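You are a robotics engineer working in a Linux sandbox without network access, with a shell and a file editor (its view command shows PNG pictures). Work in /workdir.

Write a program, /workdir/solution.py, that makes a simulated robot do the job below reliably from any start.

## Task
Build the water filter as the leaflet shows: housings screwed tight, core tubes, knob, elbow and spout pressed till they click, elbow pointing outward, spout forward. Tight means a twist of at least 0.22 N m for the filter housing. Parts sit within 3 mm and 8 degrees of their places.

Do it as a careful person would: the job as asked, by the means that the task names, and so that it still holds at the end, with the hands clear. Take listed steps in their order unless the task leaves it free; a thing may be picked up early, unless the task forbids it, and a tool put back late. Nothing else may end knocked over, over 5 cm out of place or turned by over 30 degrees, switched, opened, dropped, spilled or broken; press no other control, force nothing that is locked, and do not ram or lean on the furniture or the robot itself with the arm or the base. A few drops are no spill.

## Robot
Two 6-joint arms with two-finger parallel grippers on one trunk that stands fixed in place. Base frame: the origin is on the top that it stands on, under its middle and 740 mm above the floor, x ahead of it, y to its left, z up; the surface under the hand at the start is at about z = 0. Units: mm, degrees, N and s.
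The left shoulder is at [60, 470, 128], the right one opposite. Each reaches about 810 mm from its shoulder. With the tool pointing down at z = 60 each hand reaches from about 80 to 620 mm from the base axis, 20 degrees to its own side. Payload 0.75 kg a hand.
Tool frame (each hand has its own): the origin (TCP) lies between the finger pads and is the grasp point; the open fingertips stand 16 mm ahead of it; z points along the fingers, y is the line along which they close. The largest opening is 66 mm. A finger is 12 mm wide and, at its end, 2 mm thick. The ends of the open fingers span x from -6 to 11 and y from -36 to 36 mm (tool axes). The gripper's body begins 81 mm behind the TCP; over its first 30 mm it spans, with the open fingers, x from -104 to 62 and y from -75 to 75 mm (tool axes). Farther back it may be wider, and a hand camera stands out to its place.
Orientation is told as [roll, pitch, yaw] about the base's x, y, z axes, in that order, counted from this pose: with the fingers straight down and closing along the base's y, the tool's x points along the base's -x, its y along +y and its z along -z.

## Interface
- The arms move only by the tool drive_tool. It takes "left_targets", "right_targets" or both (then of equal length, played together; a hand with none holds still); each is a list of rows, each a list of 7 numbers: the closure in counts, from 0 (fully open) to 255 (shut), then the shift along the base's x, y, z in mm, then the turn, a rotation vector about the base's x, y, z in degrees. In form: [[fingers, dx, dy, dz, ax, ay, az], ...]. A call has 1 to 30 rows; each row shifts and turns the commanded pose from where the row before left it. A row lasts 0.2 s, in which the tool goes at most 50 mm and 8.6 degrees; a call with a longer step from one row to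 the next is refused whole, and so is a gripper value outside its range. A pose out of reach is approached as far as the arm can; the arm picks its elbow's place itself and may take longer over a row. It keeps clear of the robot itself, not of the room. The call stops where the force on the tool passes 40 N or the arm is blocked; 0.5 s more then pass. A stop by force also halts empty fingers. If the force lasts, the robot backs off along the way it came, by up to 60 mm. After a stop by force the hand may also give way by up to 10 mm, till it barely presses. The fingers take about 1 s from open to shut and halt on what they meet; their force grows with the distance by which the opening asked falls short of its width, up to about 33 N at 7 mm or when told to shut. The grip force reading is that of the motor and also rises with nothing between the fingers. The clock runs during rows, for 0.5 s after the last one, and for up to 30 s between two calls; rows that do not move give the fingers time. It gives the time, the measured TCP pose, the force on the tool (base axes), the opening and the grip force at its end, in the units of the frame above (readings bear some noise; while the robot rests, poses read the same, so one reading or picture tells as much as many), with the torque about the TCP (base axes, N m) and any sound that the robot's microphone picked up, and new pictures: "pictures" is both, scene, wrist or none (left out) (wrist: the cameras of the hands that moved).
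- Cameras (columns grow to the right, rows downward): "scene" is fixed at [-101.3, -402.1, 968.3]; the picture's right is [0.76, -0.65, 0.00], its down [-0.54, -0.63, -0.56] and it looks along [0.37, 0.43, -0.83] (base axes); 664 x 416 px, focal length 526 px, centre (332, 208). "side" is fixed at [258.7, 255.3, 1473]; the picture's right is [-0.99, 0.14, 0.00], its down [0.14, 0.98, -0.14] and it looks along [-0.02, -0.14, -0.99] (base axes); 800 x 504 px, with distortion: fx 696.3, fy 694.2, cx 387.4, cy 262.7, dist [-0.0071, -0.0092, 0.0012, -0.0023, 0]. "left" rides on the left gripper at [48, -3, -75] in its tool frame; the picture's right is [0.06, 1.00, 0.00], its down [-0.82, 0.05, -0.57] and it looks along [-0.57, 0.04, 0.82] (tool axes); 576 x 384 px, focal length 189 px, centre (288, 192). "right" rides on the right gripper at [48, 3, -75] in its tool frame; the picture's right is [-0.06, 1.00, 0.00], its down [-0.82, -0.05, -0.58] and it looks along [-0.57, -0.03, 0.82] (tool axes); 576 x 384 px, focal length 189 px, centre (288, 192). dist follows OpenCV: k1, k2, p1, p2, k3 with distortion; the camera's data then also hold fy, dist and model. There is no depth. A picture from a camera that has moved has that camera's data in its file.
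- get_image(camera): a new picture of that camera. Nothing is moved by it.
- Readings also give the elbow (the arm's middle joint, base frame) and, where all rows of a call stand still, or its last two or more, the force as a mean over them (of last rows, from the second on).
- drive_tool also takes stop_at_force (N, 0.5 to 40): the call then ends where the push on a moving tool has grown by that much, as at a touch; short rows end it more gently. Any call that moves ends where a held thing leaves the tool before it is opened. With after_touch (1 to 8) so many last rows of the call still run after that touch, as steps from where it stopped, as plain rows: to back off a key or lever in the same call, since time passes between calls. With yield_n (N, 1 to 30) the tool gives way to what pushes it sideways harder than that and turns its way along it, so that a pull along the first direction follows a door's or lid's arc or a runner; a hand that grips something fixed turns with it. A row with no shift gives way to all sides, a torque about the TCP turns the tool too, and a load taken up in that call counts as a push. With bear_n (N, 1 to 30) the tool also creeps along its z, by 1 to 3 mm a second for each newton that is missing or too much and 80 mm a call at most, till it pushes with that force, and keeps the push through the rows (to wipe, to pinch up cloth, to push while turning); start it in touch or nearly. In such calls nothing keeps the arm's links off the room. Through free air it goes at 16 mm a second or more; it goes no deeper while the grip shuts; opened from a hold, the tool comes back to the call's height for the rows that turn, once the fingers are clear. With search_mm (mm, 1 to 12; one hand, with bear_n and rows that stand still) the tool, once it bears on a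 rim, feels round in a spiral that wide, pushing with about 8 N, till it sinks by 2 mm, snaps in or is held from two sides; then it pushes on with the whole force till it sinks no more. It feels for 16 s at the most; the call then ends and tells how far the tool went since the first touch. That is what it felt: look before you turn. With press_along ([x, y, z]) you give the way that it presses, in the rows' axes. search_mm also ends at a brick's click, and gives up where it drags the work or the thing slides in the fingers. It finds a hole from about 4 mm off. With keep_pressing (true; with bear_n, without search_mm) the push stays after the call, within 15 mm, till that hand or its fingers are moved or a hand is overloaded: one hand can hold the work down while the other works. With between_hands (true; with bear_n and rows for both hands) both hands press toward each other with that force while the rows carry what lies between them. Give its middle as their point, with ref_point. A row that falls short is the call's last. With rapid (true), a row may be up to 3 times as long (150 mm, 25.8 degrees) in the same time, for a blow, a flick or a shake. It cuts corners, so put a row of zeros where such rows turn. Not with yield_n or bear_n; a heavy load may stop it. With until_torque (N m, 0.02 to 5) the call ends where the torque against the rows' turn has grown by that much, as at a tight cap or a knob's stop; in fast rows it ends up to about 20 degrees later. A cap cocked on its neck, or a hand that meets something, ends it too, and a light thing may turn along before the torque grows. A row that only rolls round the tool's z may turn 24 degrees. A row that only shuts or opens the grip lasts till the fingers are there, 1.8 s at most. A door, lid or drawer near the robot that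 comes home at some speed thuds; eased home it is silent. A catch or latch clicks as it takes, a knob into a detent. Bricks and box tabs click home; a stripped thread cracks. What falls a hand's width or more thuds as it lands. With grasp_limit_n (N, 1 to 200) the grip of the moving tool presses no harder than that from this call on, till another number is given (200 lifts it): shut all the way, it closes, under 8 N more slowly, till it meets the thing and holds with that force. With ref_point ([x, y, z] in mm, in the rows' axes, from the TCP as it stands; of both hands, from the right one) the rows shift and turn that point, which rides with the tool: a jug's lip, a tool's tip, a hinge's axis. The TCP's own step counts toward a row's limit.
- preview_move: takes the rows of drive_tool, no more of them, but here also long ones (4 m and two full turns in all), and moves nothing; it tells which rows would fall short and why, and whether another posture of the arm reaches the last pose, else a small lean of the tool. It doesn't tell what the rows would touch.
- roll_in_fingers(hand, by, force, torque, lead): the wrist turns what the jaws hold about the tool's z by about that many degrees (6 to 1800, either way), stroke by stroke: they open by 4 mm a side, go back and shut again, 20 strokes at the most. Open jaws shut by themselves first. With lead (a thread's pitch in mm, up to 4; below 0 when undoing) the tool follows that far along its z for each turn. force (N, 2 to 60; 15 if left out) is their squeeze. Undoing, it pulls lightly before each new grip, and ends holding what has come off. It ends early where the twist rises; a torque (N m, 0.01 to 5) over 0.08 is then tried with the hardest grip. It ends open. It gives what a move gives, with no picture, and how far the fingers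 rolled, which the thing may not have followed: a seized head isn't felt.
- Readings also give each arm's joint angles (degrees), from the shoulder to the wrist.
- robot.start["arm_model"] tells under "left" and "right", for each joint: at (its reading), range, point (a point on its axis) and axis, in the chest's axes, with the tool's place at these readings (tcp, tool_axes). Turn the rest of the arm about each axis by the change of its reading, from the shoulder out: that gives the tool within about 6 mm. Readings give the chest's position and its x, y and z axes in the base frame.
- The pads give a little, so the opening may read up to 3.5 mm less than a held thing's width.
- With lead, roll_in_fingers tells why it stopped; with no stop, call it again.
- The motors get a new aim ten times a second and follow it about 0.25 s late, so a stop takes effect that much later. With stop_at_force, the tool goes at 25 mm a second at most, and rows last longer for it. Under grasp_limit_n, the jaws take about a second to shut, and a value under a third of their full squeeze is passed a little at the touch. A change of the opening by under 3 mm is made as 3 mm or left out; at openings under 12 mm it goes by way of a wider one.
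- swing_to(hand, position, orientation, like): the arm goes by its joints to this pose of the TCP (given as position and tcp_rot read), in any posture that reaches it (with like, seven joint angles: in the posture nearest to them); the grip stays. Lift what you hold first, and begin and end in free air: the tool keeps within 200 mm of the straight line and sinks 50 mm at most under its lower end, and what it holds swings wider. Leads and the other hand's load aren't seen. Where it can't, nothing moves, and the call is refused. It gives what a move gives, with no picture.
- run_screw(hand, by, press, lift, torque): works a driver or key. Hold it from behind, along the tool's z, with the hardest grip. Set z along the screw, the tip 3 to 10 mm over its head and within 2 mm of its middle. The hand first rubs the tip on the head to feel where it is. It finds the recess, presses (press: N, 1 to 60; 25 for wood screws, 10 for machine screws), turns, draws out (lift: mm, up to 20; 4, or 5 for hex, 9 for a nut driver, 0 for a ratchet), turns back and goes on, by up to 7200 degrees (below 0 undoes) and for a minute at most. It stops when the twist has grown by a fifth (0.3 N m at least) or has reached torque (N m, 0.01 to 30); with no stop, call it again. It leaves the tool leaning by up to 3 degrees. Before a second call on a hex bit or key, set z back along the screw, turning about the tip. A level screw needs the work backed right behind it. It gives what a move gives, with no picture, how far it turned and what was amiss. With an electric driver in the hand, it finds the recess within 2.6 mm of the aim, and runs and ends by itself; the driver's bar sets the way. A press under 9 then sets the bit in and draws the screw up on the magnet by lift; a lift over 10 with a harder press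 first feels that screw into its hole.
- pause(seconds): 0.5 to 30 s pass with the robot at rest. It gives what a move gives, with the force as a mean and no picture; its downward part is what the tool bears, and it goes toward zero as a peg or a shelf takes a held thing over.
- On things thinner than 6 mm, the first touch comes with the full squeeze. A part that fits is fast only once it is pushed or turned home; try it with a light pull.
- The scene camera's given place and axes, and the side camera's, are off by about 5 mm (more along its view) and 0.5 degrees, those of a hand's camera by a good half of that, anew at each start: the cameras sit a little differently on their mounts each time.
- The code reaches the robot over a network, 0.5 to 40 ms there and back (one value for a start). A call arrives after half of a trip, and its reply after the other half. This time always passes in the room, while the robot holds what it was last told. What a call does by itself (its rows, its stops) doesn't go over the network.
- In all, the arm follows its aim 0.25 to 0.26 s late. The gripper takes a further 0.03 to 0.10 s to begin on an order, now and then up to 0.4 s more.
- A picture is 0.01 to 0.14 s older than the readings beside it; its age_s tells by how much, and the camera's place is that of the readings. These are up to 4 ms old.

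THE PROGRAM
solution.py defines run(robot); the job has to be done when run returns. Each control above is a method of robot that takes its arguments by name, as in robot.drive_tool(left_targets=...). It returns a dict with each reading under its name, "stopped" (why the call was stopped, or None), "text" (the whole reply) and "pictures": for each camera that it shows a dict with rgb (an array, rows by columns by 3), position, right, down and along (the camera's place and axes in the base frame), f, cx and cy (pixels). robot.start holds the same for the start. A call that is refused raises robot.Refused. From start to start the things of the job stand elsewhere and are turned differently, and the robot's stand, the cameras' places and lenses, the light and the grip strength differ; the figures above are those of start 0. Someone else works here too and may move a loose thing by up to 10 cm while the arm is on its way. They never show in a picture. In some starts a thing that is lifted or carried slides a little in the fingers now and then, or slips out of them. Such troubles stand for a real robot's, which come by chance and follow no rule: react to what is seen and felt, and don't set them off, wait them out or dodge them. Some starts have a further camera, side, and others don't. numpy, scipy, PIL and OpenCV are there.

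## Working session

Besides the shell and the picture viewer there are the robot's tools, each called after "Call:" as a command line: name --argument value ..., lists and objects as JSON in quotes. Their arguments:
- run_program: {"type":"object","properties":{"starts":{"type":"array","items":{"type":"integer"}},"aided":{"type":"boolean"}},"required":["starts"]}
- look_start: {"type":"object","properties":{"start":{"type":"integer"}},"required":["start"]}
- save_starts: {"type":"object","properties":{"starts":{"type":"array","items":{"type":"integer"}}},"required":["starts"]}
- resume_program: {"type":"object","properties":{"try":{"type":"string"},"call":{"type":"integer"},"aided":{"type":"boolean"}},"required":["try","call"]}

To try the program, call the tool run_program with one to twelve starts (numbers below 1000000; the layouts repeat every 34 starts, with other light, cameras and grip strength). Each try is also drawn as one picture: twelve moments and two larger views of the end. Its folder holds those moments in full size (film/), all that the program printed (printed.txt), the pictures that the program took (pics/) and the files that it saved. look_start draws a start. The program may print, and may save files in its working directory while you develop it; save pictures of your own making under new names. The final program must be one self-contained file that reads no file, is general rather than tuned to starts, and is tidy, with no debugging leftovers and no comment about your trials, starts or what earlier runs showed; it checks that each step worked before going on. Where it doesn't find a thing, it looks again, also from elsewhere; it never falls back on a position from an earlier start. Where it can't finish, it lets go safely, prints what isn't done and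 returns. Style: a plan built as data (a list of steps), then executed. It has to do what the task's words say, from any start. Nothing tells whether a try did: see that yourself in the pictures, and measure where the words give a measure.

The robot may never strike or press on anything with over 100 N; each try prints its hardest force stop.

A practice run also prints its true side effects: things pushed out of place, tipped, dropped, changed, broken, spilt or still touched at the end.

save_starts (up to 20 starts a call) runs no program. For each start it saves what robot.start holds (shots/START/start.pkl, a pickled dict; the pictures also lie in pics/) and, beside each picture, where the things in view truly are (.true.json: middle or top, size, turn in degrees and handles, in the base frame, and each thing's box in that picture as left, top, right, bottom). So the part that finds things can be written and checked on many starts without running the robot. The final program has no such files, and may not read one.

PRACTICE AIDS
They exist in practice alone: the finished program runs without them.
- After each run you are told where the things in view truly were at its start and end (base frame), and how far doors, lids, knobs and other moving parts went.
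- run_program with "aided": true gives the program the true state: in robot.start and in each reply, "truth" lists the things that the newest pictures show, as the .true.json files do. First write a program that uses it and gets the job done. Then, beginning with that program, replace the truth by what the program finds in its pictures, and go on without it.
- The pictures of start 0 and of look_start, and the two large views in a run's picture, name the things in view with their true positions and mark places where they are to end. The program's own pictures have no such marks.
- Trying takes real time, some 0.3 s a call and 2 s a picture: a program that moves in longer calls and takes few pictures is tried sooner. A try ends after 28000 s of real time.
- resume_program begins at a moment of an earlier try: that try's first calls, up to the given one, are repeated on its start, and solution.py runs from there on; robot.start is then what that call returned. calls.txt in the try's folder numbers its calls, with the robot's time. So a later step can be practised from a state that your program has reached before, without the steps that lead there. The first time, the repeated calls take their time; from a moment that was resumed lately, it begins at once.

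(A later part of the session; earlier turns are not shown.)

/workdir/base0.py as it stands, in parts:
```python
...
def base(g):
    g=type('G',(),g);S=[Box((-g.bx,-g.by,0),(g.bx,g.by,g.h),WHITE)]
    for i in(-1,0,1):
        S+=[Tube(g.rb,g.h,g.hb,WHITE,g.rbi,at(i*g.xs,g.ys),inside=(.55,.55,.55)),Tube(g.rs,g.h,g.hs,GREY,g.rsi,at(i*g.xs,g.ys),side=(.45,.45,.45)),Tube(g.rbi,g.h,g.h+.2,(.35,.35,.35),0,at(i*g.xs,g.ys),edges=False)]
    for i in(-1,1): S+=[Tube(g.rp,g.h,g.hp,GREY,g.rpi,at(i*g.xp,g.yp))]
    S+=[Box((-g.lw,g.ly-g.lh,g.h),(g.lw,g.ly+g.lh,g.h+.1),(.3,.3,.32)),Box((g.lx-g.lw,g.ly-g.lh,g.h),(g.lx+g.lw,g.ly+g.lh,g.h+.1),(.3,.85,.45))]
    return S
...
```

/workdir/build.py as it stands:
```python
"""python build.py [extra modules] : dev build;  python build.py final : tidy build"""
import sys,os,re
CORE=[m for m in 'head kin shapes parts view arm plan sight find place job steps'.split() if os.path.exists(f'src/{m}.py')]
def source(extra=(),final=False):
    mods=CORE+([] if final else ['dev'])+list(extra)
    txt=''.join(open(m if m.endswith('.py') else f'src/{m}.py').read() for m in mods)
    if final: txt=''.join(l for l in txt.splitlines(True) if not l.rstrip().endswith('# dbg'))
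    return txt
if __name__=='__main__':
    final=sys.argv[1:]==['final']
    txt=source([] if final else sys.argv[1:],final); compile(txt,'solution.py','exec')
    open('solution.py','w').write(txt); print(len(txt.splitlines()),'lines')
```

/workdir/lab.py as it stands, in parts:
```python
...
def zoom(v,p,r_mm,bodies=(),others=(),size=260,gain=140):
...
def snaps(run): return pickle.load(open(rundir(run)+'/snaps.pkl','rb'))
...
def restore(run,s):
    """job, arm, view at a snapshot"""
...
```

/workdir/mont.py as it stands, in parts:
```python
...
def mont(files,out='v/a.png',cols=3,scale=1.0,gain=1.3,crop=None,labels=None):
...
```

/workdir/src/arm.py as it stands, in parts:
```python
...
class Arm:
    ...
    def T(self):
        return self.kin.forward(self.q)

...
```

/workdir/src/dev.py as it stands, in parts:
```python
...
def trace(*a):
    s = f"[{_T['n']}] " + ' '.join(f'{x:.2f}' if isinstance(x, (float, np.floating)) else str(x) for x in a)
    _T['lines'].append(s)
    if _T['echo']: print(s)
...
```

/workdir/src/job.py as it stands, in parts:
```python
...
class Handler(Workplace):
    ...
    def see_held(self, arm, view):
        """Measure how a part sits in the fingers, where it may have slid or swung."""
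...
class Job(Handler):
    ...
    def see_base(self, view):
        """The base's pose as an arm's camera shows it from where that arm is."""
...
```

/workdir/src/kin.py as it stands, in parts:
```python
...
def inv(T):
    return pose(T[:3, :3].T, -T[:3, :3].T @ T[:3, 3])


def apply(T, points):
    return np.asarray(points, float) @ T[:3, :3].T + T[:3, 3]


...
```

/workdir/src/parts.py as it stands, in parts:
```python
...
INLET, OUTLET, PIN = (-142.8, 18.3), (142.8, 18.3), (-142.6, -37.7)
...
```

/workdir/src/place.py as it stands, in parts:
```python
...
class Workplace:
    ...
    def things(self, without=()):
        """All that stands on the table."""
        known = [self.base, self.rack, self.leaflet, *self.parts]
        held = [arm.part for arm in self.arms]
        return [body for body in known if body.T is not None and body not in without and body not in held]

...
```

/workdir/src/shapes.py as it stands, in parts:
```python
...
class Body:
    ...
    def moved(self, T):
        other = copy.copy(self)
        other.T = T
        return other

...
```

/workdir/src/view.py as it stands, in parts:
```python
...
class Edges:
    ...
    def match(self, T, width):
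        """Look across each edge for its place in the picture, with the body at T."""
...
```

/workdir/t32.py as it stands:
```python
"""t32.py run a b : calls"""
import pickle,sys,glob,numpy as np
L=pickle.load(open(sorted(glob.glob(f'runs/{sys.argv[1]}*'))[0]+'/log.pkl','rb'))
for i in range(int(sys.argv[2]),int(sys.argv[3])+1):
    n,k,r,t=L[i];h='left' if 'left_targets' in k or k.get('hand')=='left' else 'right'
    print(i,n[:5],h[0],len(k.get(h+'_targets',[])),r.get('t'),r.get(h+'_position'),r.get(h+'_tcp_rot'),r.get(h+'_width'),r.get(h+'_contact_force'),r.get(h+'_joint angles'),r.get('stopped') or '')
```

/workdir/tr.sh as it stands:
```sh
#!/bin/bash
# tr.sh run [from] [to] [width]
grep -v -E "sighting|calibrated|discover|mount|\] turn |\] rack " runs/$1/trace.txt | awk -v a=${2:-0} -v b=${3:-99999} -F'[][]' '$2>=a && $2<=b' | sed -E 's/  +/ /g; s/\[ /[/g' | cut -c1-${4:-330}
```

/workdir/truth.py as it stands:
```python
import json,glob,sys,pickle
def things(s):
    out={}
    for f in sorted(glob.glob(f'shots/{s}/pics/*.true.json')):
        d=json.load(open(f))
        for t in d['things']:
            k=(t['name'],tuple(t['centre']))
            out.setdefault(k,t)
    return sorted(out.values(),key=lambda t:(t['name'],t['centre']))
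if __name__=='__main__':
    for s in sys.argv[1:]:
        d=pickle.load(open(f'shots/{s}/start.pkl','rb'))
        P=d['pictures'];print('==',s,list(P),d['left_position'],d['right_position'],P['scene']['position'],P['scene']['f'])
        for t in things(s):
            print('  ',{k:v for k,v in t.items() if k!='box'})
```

```bash
cd /workdir && ./tr.sh 019_start8 592 606 200; python t32.py 019_start8 597 602; echo; ./tr.sh 019_start0 708 722 200;  python t32.py 019_start0 710 718; grep -h -E "tamped" runs/019*/trace.txt | cut -c1-150
```

```text
[592] sink [0.43 1.05 5.14 0.25 0.09 0.05] [0.3, 0.3, -0.3]
[593] sink [0.76 0.4 5.95 0.14 -0. 0.06] [0.7, -2.0, 1.8]
[594] sink [1.05 -0.28 5.86 -0.06 0.01 0.05] [6.9, -11.8, 3.9]
[595] sink [0.89 -0.38 4.27 -0.07 -0.09 0.04] [5.8, -11.1, 9.1]
[596] sink [0.75 0.07 3.55 0.04 0. 0.04] [11.5, -20.5, 11.2]
[597] sink [0.75 0.13 3.45 -0.06 0.01 0.03] [12.0, -22.1, 11.0]
[598] sink [0.59 0.29 3.16 -0.17 -0.09 0.12] [10.5, -20.4, 12.1]
[600] TOLD stopped in row 12 (left hand): the force on the tool passed its limit at 40 N (the readings are from after the stop); the commanded pose is now the measured one
[600] TROUBLE check valve stopped in row 12 (left hand): the force on the tool passed its limit at 40 N (the readings are from after the stop); the commanded pose is now the measured one
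[603] resync left [-0.39 0.41 -8.22] [0.1 0.23 -0.72 -0.05 0.1 0.09] [-0.01 -0.15 -0.17 0.16 0.69 0.15]
[604] held valve 14.00 0.31 [-0.3 0.04 -0.09 -0.01 0.01 0. ] 0.31 [-2.59 0.12 2.63 -0.01 8.06 0. ]
[604] base 149 196 [-0.07 0.05 0.5 -0.29 0.15 0.03]
[605] settle 0 [-0.14 -0.43 -0.48 -0.33 0. -0.05]
[606] sink [0.13 -0.14 7.68 0.13 0.01 0.04] [4.8, -10.9, 3.1]
597 drive l 2 1141.6 [324.1, -26.8, 80.0] [1.6, 0.4, 87.8] 14.0 [12.0, -22.1, 11.0] [61.4, 48.5, 0.0, 42.0, 1.6, 89.9, 149.2] 
598 drive l 2 1142.5 [323.9, -26.6, 79.7] [1.5, 0.5, 87.9] 14.0 [10.5, -20.4, 12.1] [61.4, 48.3, 0.0, 42.5, 1.6, 89.6, 149.2] 
599 drive l 30 1149.0 [323.6, -26.7, 78.2] [1.7, 0.6, 87.7] 14.0 [7.1, -12.5, 4.9] [61.4, 48.2, 0.0, 42.9, 1.8, 89.2, 149.1] 
600 drive l 21 1152.0 [323.9, -26.9, 76.8] [1.7, 0.7, 87.9] 14.0 [9.5, -16.9, 3.4] [61.3, 48.3, 0.0, 43.1, 1.9, 88.9, 149.2] stopped in row 12 (left hand): the force on the tool passed its limit at 40 N (the readings are from after the stop); the commanded pose is now the measured one
601 drive l 1 1152.7 [325.3, -28.2, 86.0] [1.4, 1.1, 87.9] 14.0 [-4.8, 9.4, -5.6] [61.3, 48.2, 0.0, 41.4, 1.8, 90.0, 149.2] 
602 drive l 3 1153.8 [326.6, -29.9, 114.6] [0.7, 2.1, 87.8] 14.0 [-13.6, 24.9, -6.2] [61.3, 48.1, 0.0, 36.1, 1.7, 94.3, 149.2] 

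[708] base 163 210 [-0.57 -0.12 -0.06 -0.03 -0.48 0.03]
[708] FITTED inlet strainer 0.09 [-0.02 0.11 0.01 -0.02 -0.01 -0. ] [0.09 0. 0. 0. 0. 0. ]
[708] STEP check valve
[709] resync left [2.85 -2.05 3.77] [-0.15 -0.48 0.78 0.06 -1.02 -0.27] [-0.35 -0.64 0.76 -0.32 -1.11 -0.46]
[709] choose check valve right 1.24 12.50 10 3 [483.44 -46.7 0.61] None
[711] confirm valve 0.73 [-0.09 0.07 -0.8 0.04 -0.01 0. ] [0.73 0.73] 
[712] confirm valve 0.84 [0.16 0.5 -0.98 0.02 0.01 0. ] [0.84 0.84] 
[712] settle 0 [-0.92 2.19 -0.81 -0.09 0.12 0.37]
[713] settle 1 [0.47 0.02 1.68 -0.78 -0.15 -0.08]
[714] settle 2 [0.92 1.44 0.85 -0.29 -0.24 -0.1 ]
[715] settle 3 [-0.85 -0.21 -1.76 -0.7 0.2 -0.11]
[716] settle 4 [-0.29 0.29 3.84 -0.85 0.2 -0.08]
[717] settle 5 [2.53 2.58 4.77 -0.15 -0.54 -0.44]
[717] TROUBLE check valve something keeps the fingers from the valve
[720] resync right [0.11 0.11 2.31] [0.18 0.05 -1.06 -0.07 0.4 -0.01] [-0.13 0.18 -0.63 0.11 0.67 0.03]
[720] choose check valve right 1.57 12.50 10 5 [483.52 -46.13 0.61] None
[721] confirm valve 0.80 [-0.35 -0.43 -0.92 0.02 -0.01 0. ] [0.8 0.8] 
[722] confirm valve 0.84 [-0.04 0.2 -0.96 0. 0.02 -0. ] [0.84 0.84] 
[722] settle 0 [-0.71 -1.7 -3.62 -0.17 0.23 -0.25]
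710 drive l 14 1326.2 [298.3, 503.0, 287.0] [1.5, -2.6, 2.7] 26.0 [2.7, 0.6, -6.8] [-6.9, -23.1, 0.0, 101.7, -1.3, 98.7, -4.4] 
711 drive r 21 1331.0 [483.8, -46.6, 65.6] [2.5, -10.3, 42.4] 32.0 [-17.0, -17.1, -0.8] [44.3, 48.4, 0.0, 45.6, 2.2, 75.7, 1.3] 
712 drive r 6 1332.8 [487.3, -51.5, 27.8] [2.4, -9.8, 41.7] 32.0 [1.7, 2.7, 4.4] [43.7, 50.1, 0.0, 49.7, 2.2, 70.5, 1.2] 
713 drive r 2 1333.8 [486.0, -49.3, 25.4] [3.1, -10.1, 42.0] 32.0 [12.6, 12.4, 2.8] [43.7, 50.1, 0.0, 50.2, 3.0, 69.6, 0.6] 
714 drive r 2 1334.7 [485.5, -50.7, 26.2] [2.8, -9.7, 42.1] 32.0 [-12.4, -11.4, -3.3] [43.7, 50.0, 0.0, 50.0, 2.7, 70.3, 0.6] 
715 drive r 2 1335.7 [487.3, -49.1, 28.8] [2.8, -10.3, 42.1] 32.0 [-2.2, -2.7, -0.4] [43.7, 50.0, 0.0, 49.6, 2.7, 70.1, 0.6] 
716 drive r 2 1336.6 [486.8, -49.6, 23.2] [2.9, -10.4, 42.0] 32.0 [13.6, 13.0, 1.0] [43.7, 50.0, 0.0, 50.6, 2.8, 69.0, 0.6] 
717 drive r 2 1337.6 [483.9, -51.8, 22.3] [2.9, -9.4, 42.4] 32.0 [-8.9, -7.8, -3.7] [43.7, 50.0, 0.0, 50.7, 2.9, 69.8, 0.2] 
718 drive r 1 1338.3 [484.0, -51.7, 22.6] [2.9, -9.5, 42.5] 32.0 [2.3, 2.8, -0.4] [43.7, 50.0, 0.0, 50.7, 2.9, 69.8, 0.2] 
[55] tamped sediment seal ring [ 0.58 -0.13 28.41 -0.14  0.05  0.21]
[126] tamped mineral seal ring [ 2.62  0.77 28.73  0.13  0.04 -0.12]
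[70] tamped carbon seal ring [ 0.25 -0.95 28.74 -0.25 -0.16 -0.08]
[83] tamped carbon seal ring [-1.12 -0.72 28.8   0.01 -0.54  0.06]
[71] tamped carbon seal ring [ 0.22 -0.87 29.14 -0.   -0.23 -0.22]
[86] tamped carbon seal ring [-1.05 -0.16 28.83  0.16 -0.04  0.37]
[131] tamped carbon seal ring [ 0.99 -0.26 34.77 -0.32 -0.41  0.14]
[229] tamped mineral cartridge [-0.18  0.09 43.91 -0.29  0.02  0.06]
[236] tamped mineral cartridge [-1.14 -0.92 44.07 -0.16  0.41  0.03]
[244] tamped mineral cartridge [ 0.51  0.71 43.58  0.01 -0.2   0.01]
[56] tamped sediment seal ring [ 0.41 -1.14 28.93 -0.08 -0.49 -0.51]
[67] tamped sediment seal ring [ 0.31 -0.08 28.73 -0.11 -0.01 -0.02]
[94] tamped mineral seal ring [ 1.16 -1.28 28.83  0.02 -0.09 -0.25]
```

```bash
cd /workdir && ./tr.sh 019_start27 212 262 220 | grep -v -E "settle|sink"; cat t27.py
```

```text
[212] held green cartridge 35.10 0.71 [1.09 0.03 -0.61 0.16 -0.14 0.03] 0.72 [1.29 0.01 -0.84 0.24 -0.28 0.04]
[213] held green cartridge 35.10 0.74 [0.18 0.04 -0.29 -0.09 -0.21 -0.02] 0.72 [0.25 0.04 -0.38 -0.11 -0.25 -0.02]
[213] base 340 351 [0.28 0.09 -1. 0.23 0.07 -0.03]
[218] enter green cartridge [-0.41 0.01 131.57 -0.2 0.45 0.18]
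[223] opened [0.19 -0.22 -0.14]
[224] base 360 379 [-0.15 -0.23 -0.46 0.34 -0.07 0.08]
[224] FITTED mineral cartridge 0.76 [0.07 0.49 3.27 0.64 -1.06 -0.04] [0.74 0.67 0.76 0.72 0.73 0.39 0.36]
[225] base 379 414 [-0.41 -0.2 -0.37 0.02 0.07 -0.03]
[229] tamped mineral cartridge [-0.18 0.09 43.91 -0.29 0.02 0.06]
[231] base 298 312 [0.61 0.34 -0.11 0.03 0.07 -0.16]
[231] FITTED mineral cartridge 0.76 [1.93 -1.59 3.31 -1.15 -1. 0.01] [0.76 0.76 0.74 0.69 0.64 0.47 0.41]
[232] base 479 520 [-0.21 -0.22 -0.83 -0.1 0.06 0.12]
[236] tamped mineral cartridge [-1.14 -0.92 44.07 -0.16 0.41 0.03]
[238] base 371 389 [0.01 0.31 -0.76 -0.09 -0.03 -0.06]
[238] FITTED mineral cartridge 0.70 [0.49 1.1 3.66 1.57 0.3 0.01] [0.7 0.7 0.69 0.67 0.57 0.49 0.34]
[239] base 351 381 [0.06 -0.65 -0.38 -0.15 -0.11 0.08]
[244] tamped mineral cartridge [0.51 0.71 43.58 0.01 -0.2 0.01]
[246] base 333 347 [0.34 0.7 -0.02 -0.04 -0.06 -0.1 ]
[246] FITTED mineral cartridge 0.81 [2.23 0.19 1.2 -0.18 -1.72 -0.02] [0.81 0.74 0.75 0.7 0.59 0.58 0.39]
[246] STEP sediment top disc
[247] resync right [0.43 0.41 -8.26] [0.05 0.06 -0.37 0.07 0.17 0.03] [-0.02 -0.25 -0.13 0.07 0.21 -0. ]
[247] choose sediment top disc left 0.12 11 0 19 [188.88 21.79 0.58] None
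[249] confirm disc 0.72 [-0.54 -0.6 0.39 -0.1 -0. -0. ] [0.72 0.72] 
[250] confirm disc 0.72 [0.08 -0.22 0.8 -0.22 -0.07 -0. ] [0.72 0.72] 
[251] gripped 20.90 33.10 [1.14 -0.62 1.35 0.07 -0.04 0.02]
[252] held disc 20.90 0.54 [0.05 0.08 0.67 -0.02 -0.49 0. ] 0.56 [0.02 0.06 0.94 -0.09 -1.32 -0. ]
[253] held disc 20.90 0.48 [-0.1 0.07 0.47 -0. -0.23 -0. ] 0.47 [-0.12 0.09 0.82 -0.06 -0.87 -0. ]
[253] base 366 413 [-0.53 0.44 -0.04 0.01 -0.09 0.05]
"""t27.py run/call ... : zoom of snapshots"""
exec(open('lab.py').read())
ims=[];lab=[]
for a in sys.argv[1:]:
    run,c=a.split('/');
    for s in snaps(run):
        if s['n']==int(c) and 'part' in s:
            j,arm,v=restore(run,s);p=j.parts[s['part']]
            if s['tag']=='fitted': p.T=j.see_base(v)@p.seat
            r=p.reach*1.6
            ims+=[zoom(v,apply(p.T,p.centre),r,[],size=240),zoom(v,apply(p.T,p.centre),r,[p],j.things([p]),size=240)];lab+=[a[4:],f'{hue_miss([v],p,j.things([p])):.2f}']
mont(ims,labels=lab,cols=6,scale=1,gain=1)
```

```bash
cd /workdir && cat > t47.py <<'E'
"""t47.py kind runs : heights at entering and pressing"""
import re,sys,glob
kind=sys.argv[1]
for d in sorted(sum((glob.glob(f'runs/{r}*') for r in sys.argv[2:]),[])):
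    L=open(d+'/trace.txt').read().split('\n');out=None
    for l in L:
        m=re.match(r'\[(\d+)\] (\w+)(.*)',l)
        if not m: continue
        n,w,rest=m.groups();v=re.search(r'\[([^\]]*)\]',rest)
        if w=='held': last=('S' if 'SLID' in rest else '')+rest.split('[')[0].split()[-1]
        if w=='rubbed': rub=locals().get('rub','')+'r'
        if w=='enter':
            if out: print(out);out=None
            if kind in rest: out=f"{d[5:]:12} {n:4} held {last:6} {locals().get('rub',''):2} in {float(v.group(1).split()[2]):5.1f} |"
            rub=''
        elif out and w=='pressed': out+=f" {rest.split()[0]}:{float(v.group(1).split()[2]):.1f}"+('*' if 'snap' in rest else '')
        elif out and w in('TROUBLE','STEP'): print(out,rest[-22:] if w=='TROUBLE' else '');out=None
    if out: print(out)
E
for k in spout elbow knob; do echo $k; python t47.py $k 017 018 019; done
```

```text
spout
018_start13  785  held 0.63      in  51.2 | 6:48.3*
018_start7   659  held 0.62      in  51.7 | 6:49.7 6:49.1*
019_start0   813  held S0.47  r  in  51.0 | 6:49.1*
019_start1   672  held 0.73      in  51.4 | 6:50.5 10:49.4*
019_start11  792  held 0.68      in  51.9 | 6:49.3*
019_start18  781  held 0.70      in  53.1 | 6:53.0 10:52.7 14:48.0 14:47.0 oes not go on straight
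019_start18  796  held S0.35  r  in  51.1 | 6:48.7 6:48.6 10:45.2*
019_start23  878  held 0.52      in  52.4 | 6:50.7 6:50.7 10:49.2*
019_start3   806  held 0.75   rr in  53.8 | 6:53.5 10:53.3 14:51.9 14:50.7 14:50.5 18:45.8 oes not go on straight
019_start3   828  held 0.49      in  53.6 | 6:53.2 10:51.7 10:51.3 14:46.9 oes not go on straight
019_start33  922  held S0.43     in  52.8 | 6:48.5 6:47.9 10:46.5*
019_start5   698  held 0.71      in  51.5 | 6:49.1*
019_start8   698  held 0.49      in  52.5 | 6:47.6 6:47.5 10:46.7*
019_start9   783  held 0.77      in  51.7 | 6:49.4*
elbow
018_start13  722  held 0.28      in  52.7 | 6:50.9 6:50.8 10:50.0* 
018_start7   594  held 0.37      in  51.8 | 6:49.5 6:49.0 10:48.1* 
019_start0   778  held 0.40      in  51.0 | 6:49.3* 
019_start1   622  held 0.38      in  51.8 | 6:49.9 6:49.7 10:48.6* 
019_start11  698  held 0.38      in  52.1 | 6:50.4 6:49.3* 
019_start18  695  held 0.38   r  in  51.0 | 6:49.2* 
019_start23  804  held 0.45      in  52.2 | 6:49.4* 
019_start3   696  held 0.43      in  51.0 | 6:49.5* 
019_start33  872  held 0.31      in  51.2 | 6:48.8* 
019_start4   687  held 0.36      in  51.8 | 6:50.2 6:50.1 10:49.4* 
019_start5   661  held 0.27      in  52.4 | 6:49.5 6:49.6 10:48.6* 
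019_start8   662  held 0.37      in  52.2 | 6:49.8 6:49.6 10:48.7* 
019_start9   747  held 0.44      in  52.5 | 6:49.5* 
knob
018_start13  701  held 0.65      in  36.3 | 6:32.8 6:30.4 6:29.4* 
018_start7   577  held 0.65   r  in  33.1 | 6:31.6 6:30.9 10:29.8* 
019_start0   755  held 0.66      in  34.3 | 6:30.9 6:30.7 10:29.8* 
019_start1   601  held 0.51   r  in  35.1 | 6:30.9 6:29.3* 
019_start11  659  held 0.62      in  36.1 | 6:35.1 10:33.7 10:31.8 10:31.5 14:31.3 18:30.6* 
019_start18  668  held 0.63      in  35.2 | 6:31.7 6:30.3*  not where it had been
019_start23  763  held S0.53     in  34.5 | 6:31.5 6:30.4* 
019_start27  633  held 0.50      in  36.1 | 6:34.5 6:34.3 10:32.0 10:31.9 14:31.2 oes not go on straight
019_start27  661  held 0.38   r  in  38.8 | 6:38.6 10:30.1 10:29.0 14:28.8 oes not go on straight
019_start27  679  held 0.34   r  in  38.7 | 6:32.1 6:31.7 10:31.2 14:29.8 14:29.5 oes not go on straight
019_start27  704  held 0.41   r  in  37.8 | 6:37.4 10:29.4 10:29.2 14:29.1 oes not go on straight
019_start3   676  held 0.67      in  33.4 | 6:31.1 6:30.9 10:30.8 14:29.3* 
019_start33  850  held 0.66   r  in  31.7 | 6:31.4 10:29.3* 
019_start4   619  held S0.44     in  35.6 | 6:34.3 6:34.0 10:28.2 10:28.2 14:25.2 oes not go on straight
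019_start5   625  held 0.65   r  in  32.5 | 6:30.7 6:30.6 10:29.7* 
019_start8   626  held 0.52      in  34.4 | 6:33.9 10:33.3 14:32.0 14:31.8 oes not go on straight
019_start8   640  held 0.63      in  35.2 | 6:34.0 6:32.2 6:31.3 10:31.1 14:30.2* 
019_start9   626  held 0.58      in  35.8 | 6:35.5 10:34.8 14:28.9 14:28.1 oes not go on straight
019_start9   643  held S0.32  r  in  39.9 | 6:38.4 6:32.3 6:31.8 10:31.7 14:31.3 18:29.3 18:29.3 s now the measured one
019_start9   662  held 0.56      in  36.8 | 6:30.8 6:29.8 10:29.7 14:29.6 18:30.0 s now the measured one
019_start9   679  held 0.54      in  35.7 | 6:30.4 6:29.7 10:29.6 14:29.5 18:29.9 s now the measured one
019_start9   695  held 0.54      in  36.5 | 6:36.2 10:29.8 10:29.7 14:29.6 oes not go on straight
```

```bash
cd /workdir && for k in tube; do echo $k; python t47.py $k 018 019; done
```

```text
tube
018_start13  101  held 0.46      in  39.1 | 6:28.9* 
018_start13  119  held 0.46      in  37.9 | 6:29.3* 
018_start13  144  held 0.62      in  38.0 | 6:29.3* 
018_start7   78   held 0.35      in  38.1 | 6:28.0* 
018_start7   96   held 0.57      in  39.5 | 6:28.4* 
018_start7   113  held 0.58      in  38.7 | 6:29.6* 
019_start0   142  held 0.53      in  37.5 | 6:28.8* 
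019_start0   164  held 0.49   r  in  39.2 | 6:29.9 10:28.6* 
019_start0   190  held 0.61      in  38.8 | 6:29.2* 
019_start1   89   held 0.52      in  38.9 | 6:28.9* 
019_start1   113  held 0.51   r  in  38.3 | 6:28.9* 
019_start1   134  held 0.45      in  38.5 | 6:29.8 10:28.9* 
019_start11  116  held 0.51      in  39.2 | 6:28.3* 
019_start11  135  held 0.41      in  39.1 | 6:29.4 6:28.7* 
019_start11  159  held 0.52   r  in  39.0 | 6:29.3 6:28.2* 
019_start18  95   held 0.49   r  in  39.6 | 6:27.5* 
019_start18  124  held 0.45   rr in  34.7 | 6:28.2* 
019_start18  154  held 0.43   r  in  38.2 | 6:30.8 6:30.7 10:29.7* 
019_start23  260  held 0.53      in  36.5 | 6:30.8 10:29.7* 
019_start23  281  held 0.46      in  35.3 | 6:28.2* 
019_start23  301  held 0.46      in  37.9 | 6:28.1* 
019_start27  97   held 0.51      in  37.1 | 6:28.2* 
019_start27  117  held 0.58      in  37.2 | 6:29.7 10:28.8* 
019_start27  142  held 0.52   r  in  36.7 | 6:29.0* 
019_start3   109  held 0.42      in  36.3 | 6:30.0 10:28.9* 
019_start3   129  held 0.49      in  39.6 | 6:28.9* 
019_start3   146  held 0.57      in  38.5 | 6:29.1* 
019_start33  119  held 0.52      in  35.8 | 6:29.0* 
019_start33  158  held 0.49   rr in  38.8 | 6:37.4 6:37.4 10:35.6 10:33.9 10:32.5 10:29.3 10:25.0 oes not go on straight
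019_start33  182  held 0.14      in  39.5 | 6:18.9 oes not go on straight
019_start33  198  held 0.15      in  39.3 | 6:16.5 oes not go on straight
019_start33  234  held 0.52   r  in  38.3 | 6:30.6 10:27.6* 
019_start33  306  held 0.62      in  39.2 | 6:27.6* 
019_start4   111  held 0.51   r  in  37.3 | 6:29.5 10:28.6* 
019_start4   129  held 0.49   r  in  36.4 | 6:29.7* 
019_start4   163  held 0.46      in  37.5 | 6:28.6* 
019_start5   99   held 0.49      in  37.5 | 6:29.0 6:28.9 10:28.2* 
019_start5   119  held 0.51      in  39.2 | 6:28.7* 
019_start5   142  held 0.58      in  37.7 | 6:29.8 10:29.1* 
019_start8   91   held 0.54   r  in  37.4 | 6:28.9* 
019_start8   110  held 0.51   r  in  36.7 | 6:29.5* 
019_start8   126  held 0.53      in  38.0 | 6:30.9 10:29.7* 
019_start9   87   held 0.55      in  38.1 | 6:28.3* 
019_start9   107  held 0.54      in  37.2 | 6:28.8* 
019_start9   129  held 0.47      in  39.7 | 6:29.4* 
```

```bash
cd /workdir && ./tr.sh 019_start18 768 800 220 | grep -v -E "settle"; echo; ./tr.sh 019_start3 785 834 220 | grep -v -E "settle"; cat t44.py t28.py
```

```text
[769] gripped 33.80 33.00 [-0.23 0.87 1.68 0.71 -0.08 0.7 ]
[770] held spout 33.80 0.54 [0.11 -0.35 0.24 -0.21 0.05 0.12] 0.61 [0.1 -0.35 1.83 0.19 -6.27 -0.09]
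[770] route 198 19 251 0
[771] held spout 33.70 0.70 [0.37 0.2 -0.43 0.27 -0.07 -0.15] 0.66 [0.57 0.21 -1.02 0.09 2.7 -0.05]
[771] base 148 229 [2.49 -0.7 1.43 0.2 -1.07 -0.26]
[773] sink [1.09 1.21 7.43 0.28 -0.26 -0.2 ] [7.3, 6.6, 0.9]
[774] sink [0.64 0.41 5.49 0.19 -0.32 -0.32] [10.5, 8.5, 5.1]
[775] sink [0.64 0.41 5.39 0.19 -0.32 -0.32] [-1.9, -3.6, 6.6]
[776] sink [0.62 0.4 5.29 0.14 -0.24 -0.37] [-11.5, -12.5, 5.1]
[777] sink [0.09 1.05 4.33 0.24 -0.06 -0.23] [-8.3, -8.6, 8.7]
[778] sink [-0.08 1.09 3.91 0.07 0.02 0.07] [-9.8, -10.3, 7.5]
[779] sink [-1.09 2.01 1.22 0.35 -0.06 -0.61] [8.5, 6.7, 6.5]
[780] sink [-1.09 2.08 1. 0.28 -0.12 -0.51] [-8.3, -7.8, 4.6]
[781] sink [-1.17 2.07 1.08 0.25 -0.26 -0.36] [-6.7, -7.1, 7.6]
[781] enter spout [-1.17 2.07 53.08 0.25 -0.26 -0.36]
[782] pressed 6 [-1.36 1.94 52.99 0.16 -0.13 0.05] [-0.4, 3.7, 12.4] 
[783] pressed 10 [-1.23 1.77 52.73 -0.03 -0.38 0.2 ] [-9.5, -3.1, 18.3] 
[784] pressed 14 [-0.14 0.06 48. -0.41 -0.72 0.77] [4.9, 11.6, 24.7] 
[785] pressed 14 [0.32 -0.18 46.96 -0.52 -0.91 0.72] [2.7, 7.7, 25.3] 
[786] held spout 33.00 SLID 0.20 [-0.49 -0.1 0.36 -0.53 0.33 0.3 ] 0.39 [-6.79 -0.05 0.06 0.32 25.45 -0.28]
[786] base 164 226 [0.27 0.04 1.44 0.27 -1.09 -0.05]
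[786] unclicked [-0.52 0.86 51.24 -18.74 -18.82 0.81]
[786] TROUBLE spout the spout does not go on straight
[789] resync right [0.63 0.46 2.61] [0.18 0.02 -0.7 0.09 0.34 0.05] [0.11 0.03 -0.37 0.15 0.34 0.47]
[790] held spout 33.00 SLID 0.35 [-0.13 -0.02 0.5 -0.08 0.4 0.12] 0.52 [-1.32 -0.26 -1.3 -0.1 11.29 0.17]
[790] base 216 371 [-0.82 0.28 0.31 -0.05 -0.13 -0.15]
[792] sink [-0.28 0.22 6.85 -0.24 0.39 0.02] [-10.8, -7.4, 3.9]
[793] sink [0.72 0.53 6.25 -0.16 0.24 -0.25] [10.0, 4.0, 1.1]
[794] sink [0.76 0.46 6.25 0.08 -0. -0.19] [3.1, 1.7, 2.1]
[795] sink [1.18 0.26 5.77 0.16 0.04 -0.19] [-5.8, -5.7, 6.7]
[796] rubbed 2.50 [0.66 -1. 51.09 -0.03 0.58 0.16]
[796] enter spout [0.66 -1. 51.09 -0.03 0.58 0.16]
[797] pressed 6 [0.91 -1.58 48.66 -0.21 0.03 0.23] [2.5, 0.1, 15.8] 
[798] pressed 6 [0.92 -1.47 48.56 -0.18 -0.02 0.24] [-1.5, -3.0, 17.3] 
[799] TOLD heard: snap
[799] pressed 10 [1.63 -1.59 45.24 -0.92 -0.77 0.2 ] [4.3, 4.4, 18.8] heard: snap

[785] opened [0. -0.1 0.1]
[786] confirm spout 0.78 [-0.08 -0.94 0.69 -0.01 -0.01 -0. ] [0.78 0.77] 
[788] see_turn 0.53 0.43 91.38 [-1.21 -37.56 -0.11]
[789] see_turn 0.53 0.31 91.38 [-1.21 -37.56 -0.11]
[789] choose spout right 5.27 11 40 17 [436.29 -2.14 0. ] None
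[790] confirm spout 0.60 [-0.63 1.34 -0.32 0.07 0.23 0. ] [0.6 0.44] 
[791] confirm spout 0.82 [0.78 -2.13 1.13 0.03 0.11 -0. ] [0.82 0.79] 
[793] gripped 33.90 32.50 [-0.37 0.05 -0.48 0.63 0.29 -1.13]
[794] held spout 33.90 0.65 [0.04 0.24 -0.35 0.09 -0.49 -0.07] 0.54 [-7.46 -0.51 8.75 0.51 7.2 -0.51]
[794] route 197 19 324 0
[796] held spout 33.90 0.75 [0.16 -0.04 -0.4 -0.12 -0.2 0.1 ] 0.58 [-0.77 -0.4 7.92 0.35 8.59 -0.34]
[796] base 234 335 [-0.74 -0.21 0.42 0.59 0. 0.31]
[798] sink [-0.35 -0.15 7.83 -0.09 0.11 -0.36] [-8.3, -11.4, 13.6]
[799] sink [-0.35 -0.02 7.73 0. 0.07 -0.36] [-6.8, -12.9, 16.0]
[800] rubbed 2.50 [-0.05 1.82 58.03 0.04 -0.37 0.04]
[801] sink [-0.05 1.79 6.03 -0.05 -0.33 -0.06] [-5.7, -3.7, 5.6]
[802] sink [-0.01 1.7 5.91 0. -0.18 0.16] [-6.4, -4.7, 10.3]
[804] rubbed 4.50 [-1.93 0.67 53.95 -0.31 0.38 0.37]
[805] sink [-1.31 1.05 1.77 -0.43 0.09 0.23] [-2.5, -2.1, 8.4]
[806] sink [-1.37 1.18 1.79 -0.36 -0.03 0.17] [-0.3, -1.8, 11.4]
[806] enter spout [-1.37 1.18 53.79 -0.36 -0.03 0.17]
[807] pressed 6 [-1.42 1.19 53.51 0.22 0.07 -0.28] [2.2, 5.7, 13.3] 
[808] pressed 10 [-1.81 0.77 53.3 0.19 0. -0.04] [9.9, 13.0, 20.2] 
[809] pressed 14 [-2.24 -0.9 51.88 -0.27 0.2 -0.14] [3.7, 9.2, 19.7] 
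[810] pressed 14 [-2.44 -1.6 50.67 -0.27 0.2 -0.14] [6.5, 9.4, 24.1] 
[811] pressed 14 [-2.42 -1.61 50.47 -0.3 0.13 -0.1 ] [3.4, 5.4, 25.5] 
[812] held spout 33.60 SLID 0.39 [-1.68 -0.43 0.25 -0.58 -0.11 0.46] 0.54 [-2.56 -0.35 -5.03 -0.03 -4.59 0.02]
[812] base 184 257 [-0.71 0.51 0.9 0.93 0.14 -0.22]
[812] unclicked [-1.11 -2. 56.46 4.17 -0.91 0.13]
[813] pressed 18 [-2.15 -6.26 45.83 -1.52 0.37 0.46] [2.1, 2.8, 16.6] 
[814] held spout 33.00 0.51 [-0.79 0.46 -0.35 -0.07 -0.16 0.04] 0.61 [-5.59 0.42 -3.95 -0.01 -5.07 0. ]
[814] base 108 184 [-0.04 -0.27 -0.73 -0.04 0.15 -0.21]
[814] unclicked [-2.03 -6.41 45.66 -1.47 0.37 0.72]
[814] TROUBLE spout the spout does not go on straight
[817] resync right [0.6 0.6 1.1] [0.02 -0.06 0.2 0.15 0.11 -0.08] [-0.09 0.56 0.32 0.08 -0.09 0.03]
[818] held spout 33.00 0.49 [0.61 0.08 0.28 -0.07 0.02 0.04] 0.58 [-7.23 -0.19 2.44 0.17 -8.23 -0.1 ]
[818] base 214 304 [0.05 -0.32 0.86 0.71 0.06 0.1 ]
[821] sink [-0.65 0.28 5.75 0.01 0.11 -0.02] [-4.7, -2.8, 1.6]
[822] sink [0.86 0.41 4.36 0.04 -0.35 0.01] [1.0, -0.8, 7.5]
[823] sink [0.86 0.41 4.26 0.04 -0.35 0.01] [-2.2, -3.7, 5.1]
[824] sink [0.65 0.94 3.66 0.13 -0.39 0.11] [0.3, 0.1, 9.2]
[825] sink [0.91 0.73 2.65 0.11 -0.2 -0.08] [-3.2, -3.7, 7.2]
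[826] sink [0.42 0.24 1.74 -0.24 -0.24 0.21] [-3.6, -2.7, 3.2]
[827] sink [0.39 0.15 1.64 -0.17 -0.08 0.02] [-3.3, -4.4, 4.9]
[828] sink [0.49 0.26 1.64 -0.17 -0.08 -0.08] [-3.2, -3.0, 6.9]
[828] enter spout [0.49 0.26 53.64 -0.17 -0.08 -0.08]
[829] pressed 6 [0.27 0.11 53.24 0.04 -0.08 -0.02] [1.4, 4.1, 12.6] 
[830] pressed 10 [-0.7 -1.3 51.71 -0.33 -0.2 0.61] [5.6, 7.0, 16.1] 
[831] pressed 10 [-0.91 -1.62 51.31 -0.43 -0.16 0.61] [3.3, 2.4, 20.5] 
[832] pressed 14 [-1.89 -3.82 46.88 -0.8 -0.28 1.05] [2.6, 3.0, 19.2] 
[833] held spout 31.40 SLID 0.46 [0.35 0.07 0.77 -0.33 0.35 0.22] 0.63 [-8.21 -0.12 -5.89 -0.42 22.13 0.41]
[833] base 135 226 [-0.3 0.39 -0.24 0.19 0.41 0.07]
[833] unclicked [-2.33 -5.2 57. -22.21 5.34 0.68]
[833] TROUBLE spout the spout does not go on straight
"""held part + base overlay: plain and with edges, after see_held/see_base"""
exec(open('lab.py').read())
ims=[];lab=[];r=float(os.environ.get('R',40));z=float(os.environ.get('Z',0))
for a in sys.argv[1:]:
    run,c=a.split('/');
    for s in snaps(run):
        if s['n']==int(c) and s['tag']=='held':
            j,arm,v=restore(run,s);p=arm.part;j.see_held(arm,v);b=p.moved(arm.T@arm.carried);B=j.base.moved(j.see_base(v))
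            ims+=[zoom(v,apply(b.T,(0,0,z)),r,[],j.things(),size=300,gain=170),zoom(v,apply(b.T,(0,0,z)),r,[b,B],j.things([j.base]),size=300,gain=170)];lab+=[a[4:],str(apply(inv(B.T),b.T[:3,3]).round(1))];break
mont(ims,labels=lab,cols=4,scale=1,gain=1)
"""t28.py run/call ... : held zoom before / after see_held"""
exec(open('lab.py').read())
ims=[];lab=[]
for a in sys.argv[1:]:
    run,c=a.split('/');
    for s in snaps(run):
        if s['n']==int(c) and s['tag']=='held':
            j,arm,v=restore(run,s);p=arm.part;j.see_held(arm,v);b=p.moved(arm.T@arm.carried)
            ims+=[zoom(v,apply(b.T,(0,0,p.centre[2]*1.3)),p.reach*1.0,[b],j.things(),size=360)];lab+=[a[4:]+' '+_T['lines'][-1].split()[4]];break
mont(ims,labels=lab,cols=4,scale=1,gain=1)
```

```bash
cd /workdir && R=70 Z=-10 python t44.py 019_start18/771 019_start18/790 019_start3/796 019_start3/818 019_start9/776 019_start5/693; grep -E "held spout" runs/019_start9/trace.txt runs/019_start5/trace.txt | cut -c1-60
```

```text
runs/019_start9/trace.txt:[756] held spout 8.60  0.58 [ 0.03
runs/019_start9/trace.txt:[758] held spout 8.60  0.57 [-0.02
runs/019_start9/trace.txt:[775] held spout 33.60  0.61 [-0.9
runs/019_start9/trace.txt:[776] held spout 33.60  0.77 [ 0.2
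runs/019_start5/trace.txt:[677] held spout 8.60  0.54 [-0.22
runs/019_start5/trace.txt:[678] held spout 8.60  0.43 [ 0.15
runs/019_start5/trace.txt:[692] held spout 33.80  0.51 [-0.9
runs/019_start5/trace.txt:[694] held spout 33.80  0.71 [ 0.7
```

View /workdir/v/a.png

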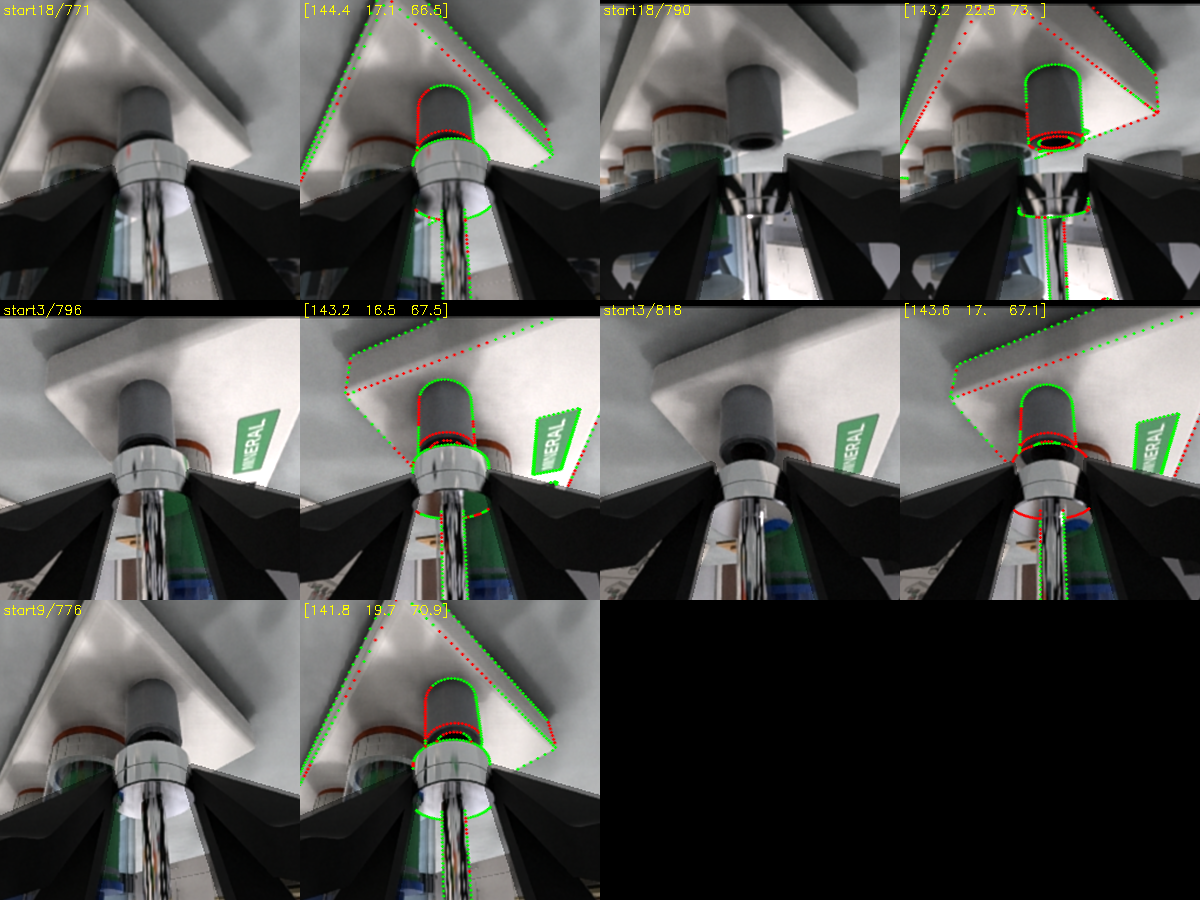

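```bash
cd /workdir && cat > t48.py <<'E'
"""zoom on the outlet port in spout placing views"""
exec(open('lab.py').read())
ims=[];lab=[]
for a in sys.argv[1:]:
    run,c=a.split('/');
    for s in snaps(run):
        if s['n']==int(c) and s['tag']=='held':
            j,arm,v=restore(run,s);p=arm.part;j.see_held(arm,v);b=p.moved(arm.T@arm.carried);B=j.base.moved(j.see_base(v))
            P=apply(B.T,(*OUTLET,52))
            ims+=[zoom(v,P,30,[],j.things(),size=400,gain=190),zoom(v,P,30,[b,B],j.things([j.base]),size=400,gain=190)];lab+=[a[4:],str(apply(inv(B.T),v.eye).round(0))];break
mont(ims,labels=lab,cols=4,scale=1,gain=1)
E
python t48.py 019_start18/771 019_start18/790 019_start3/796 019_start3/818 019_start9/776 019_start5/694
```

```text
(no output)
```

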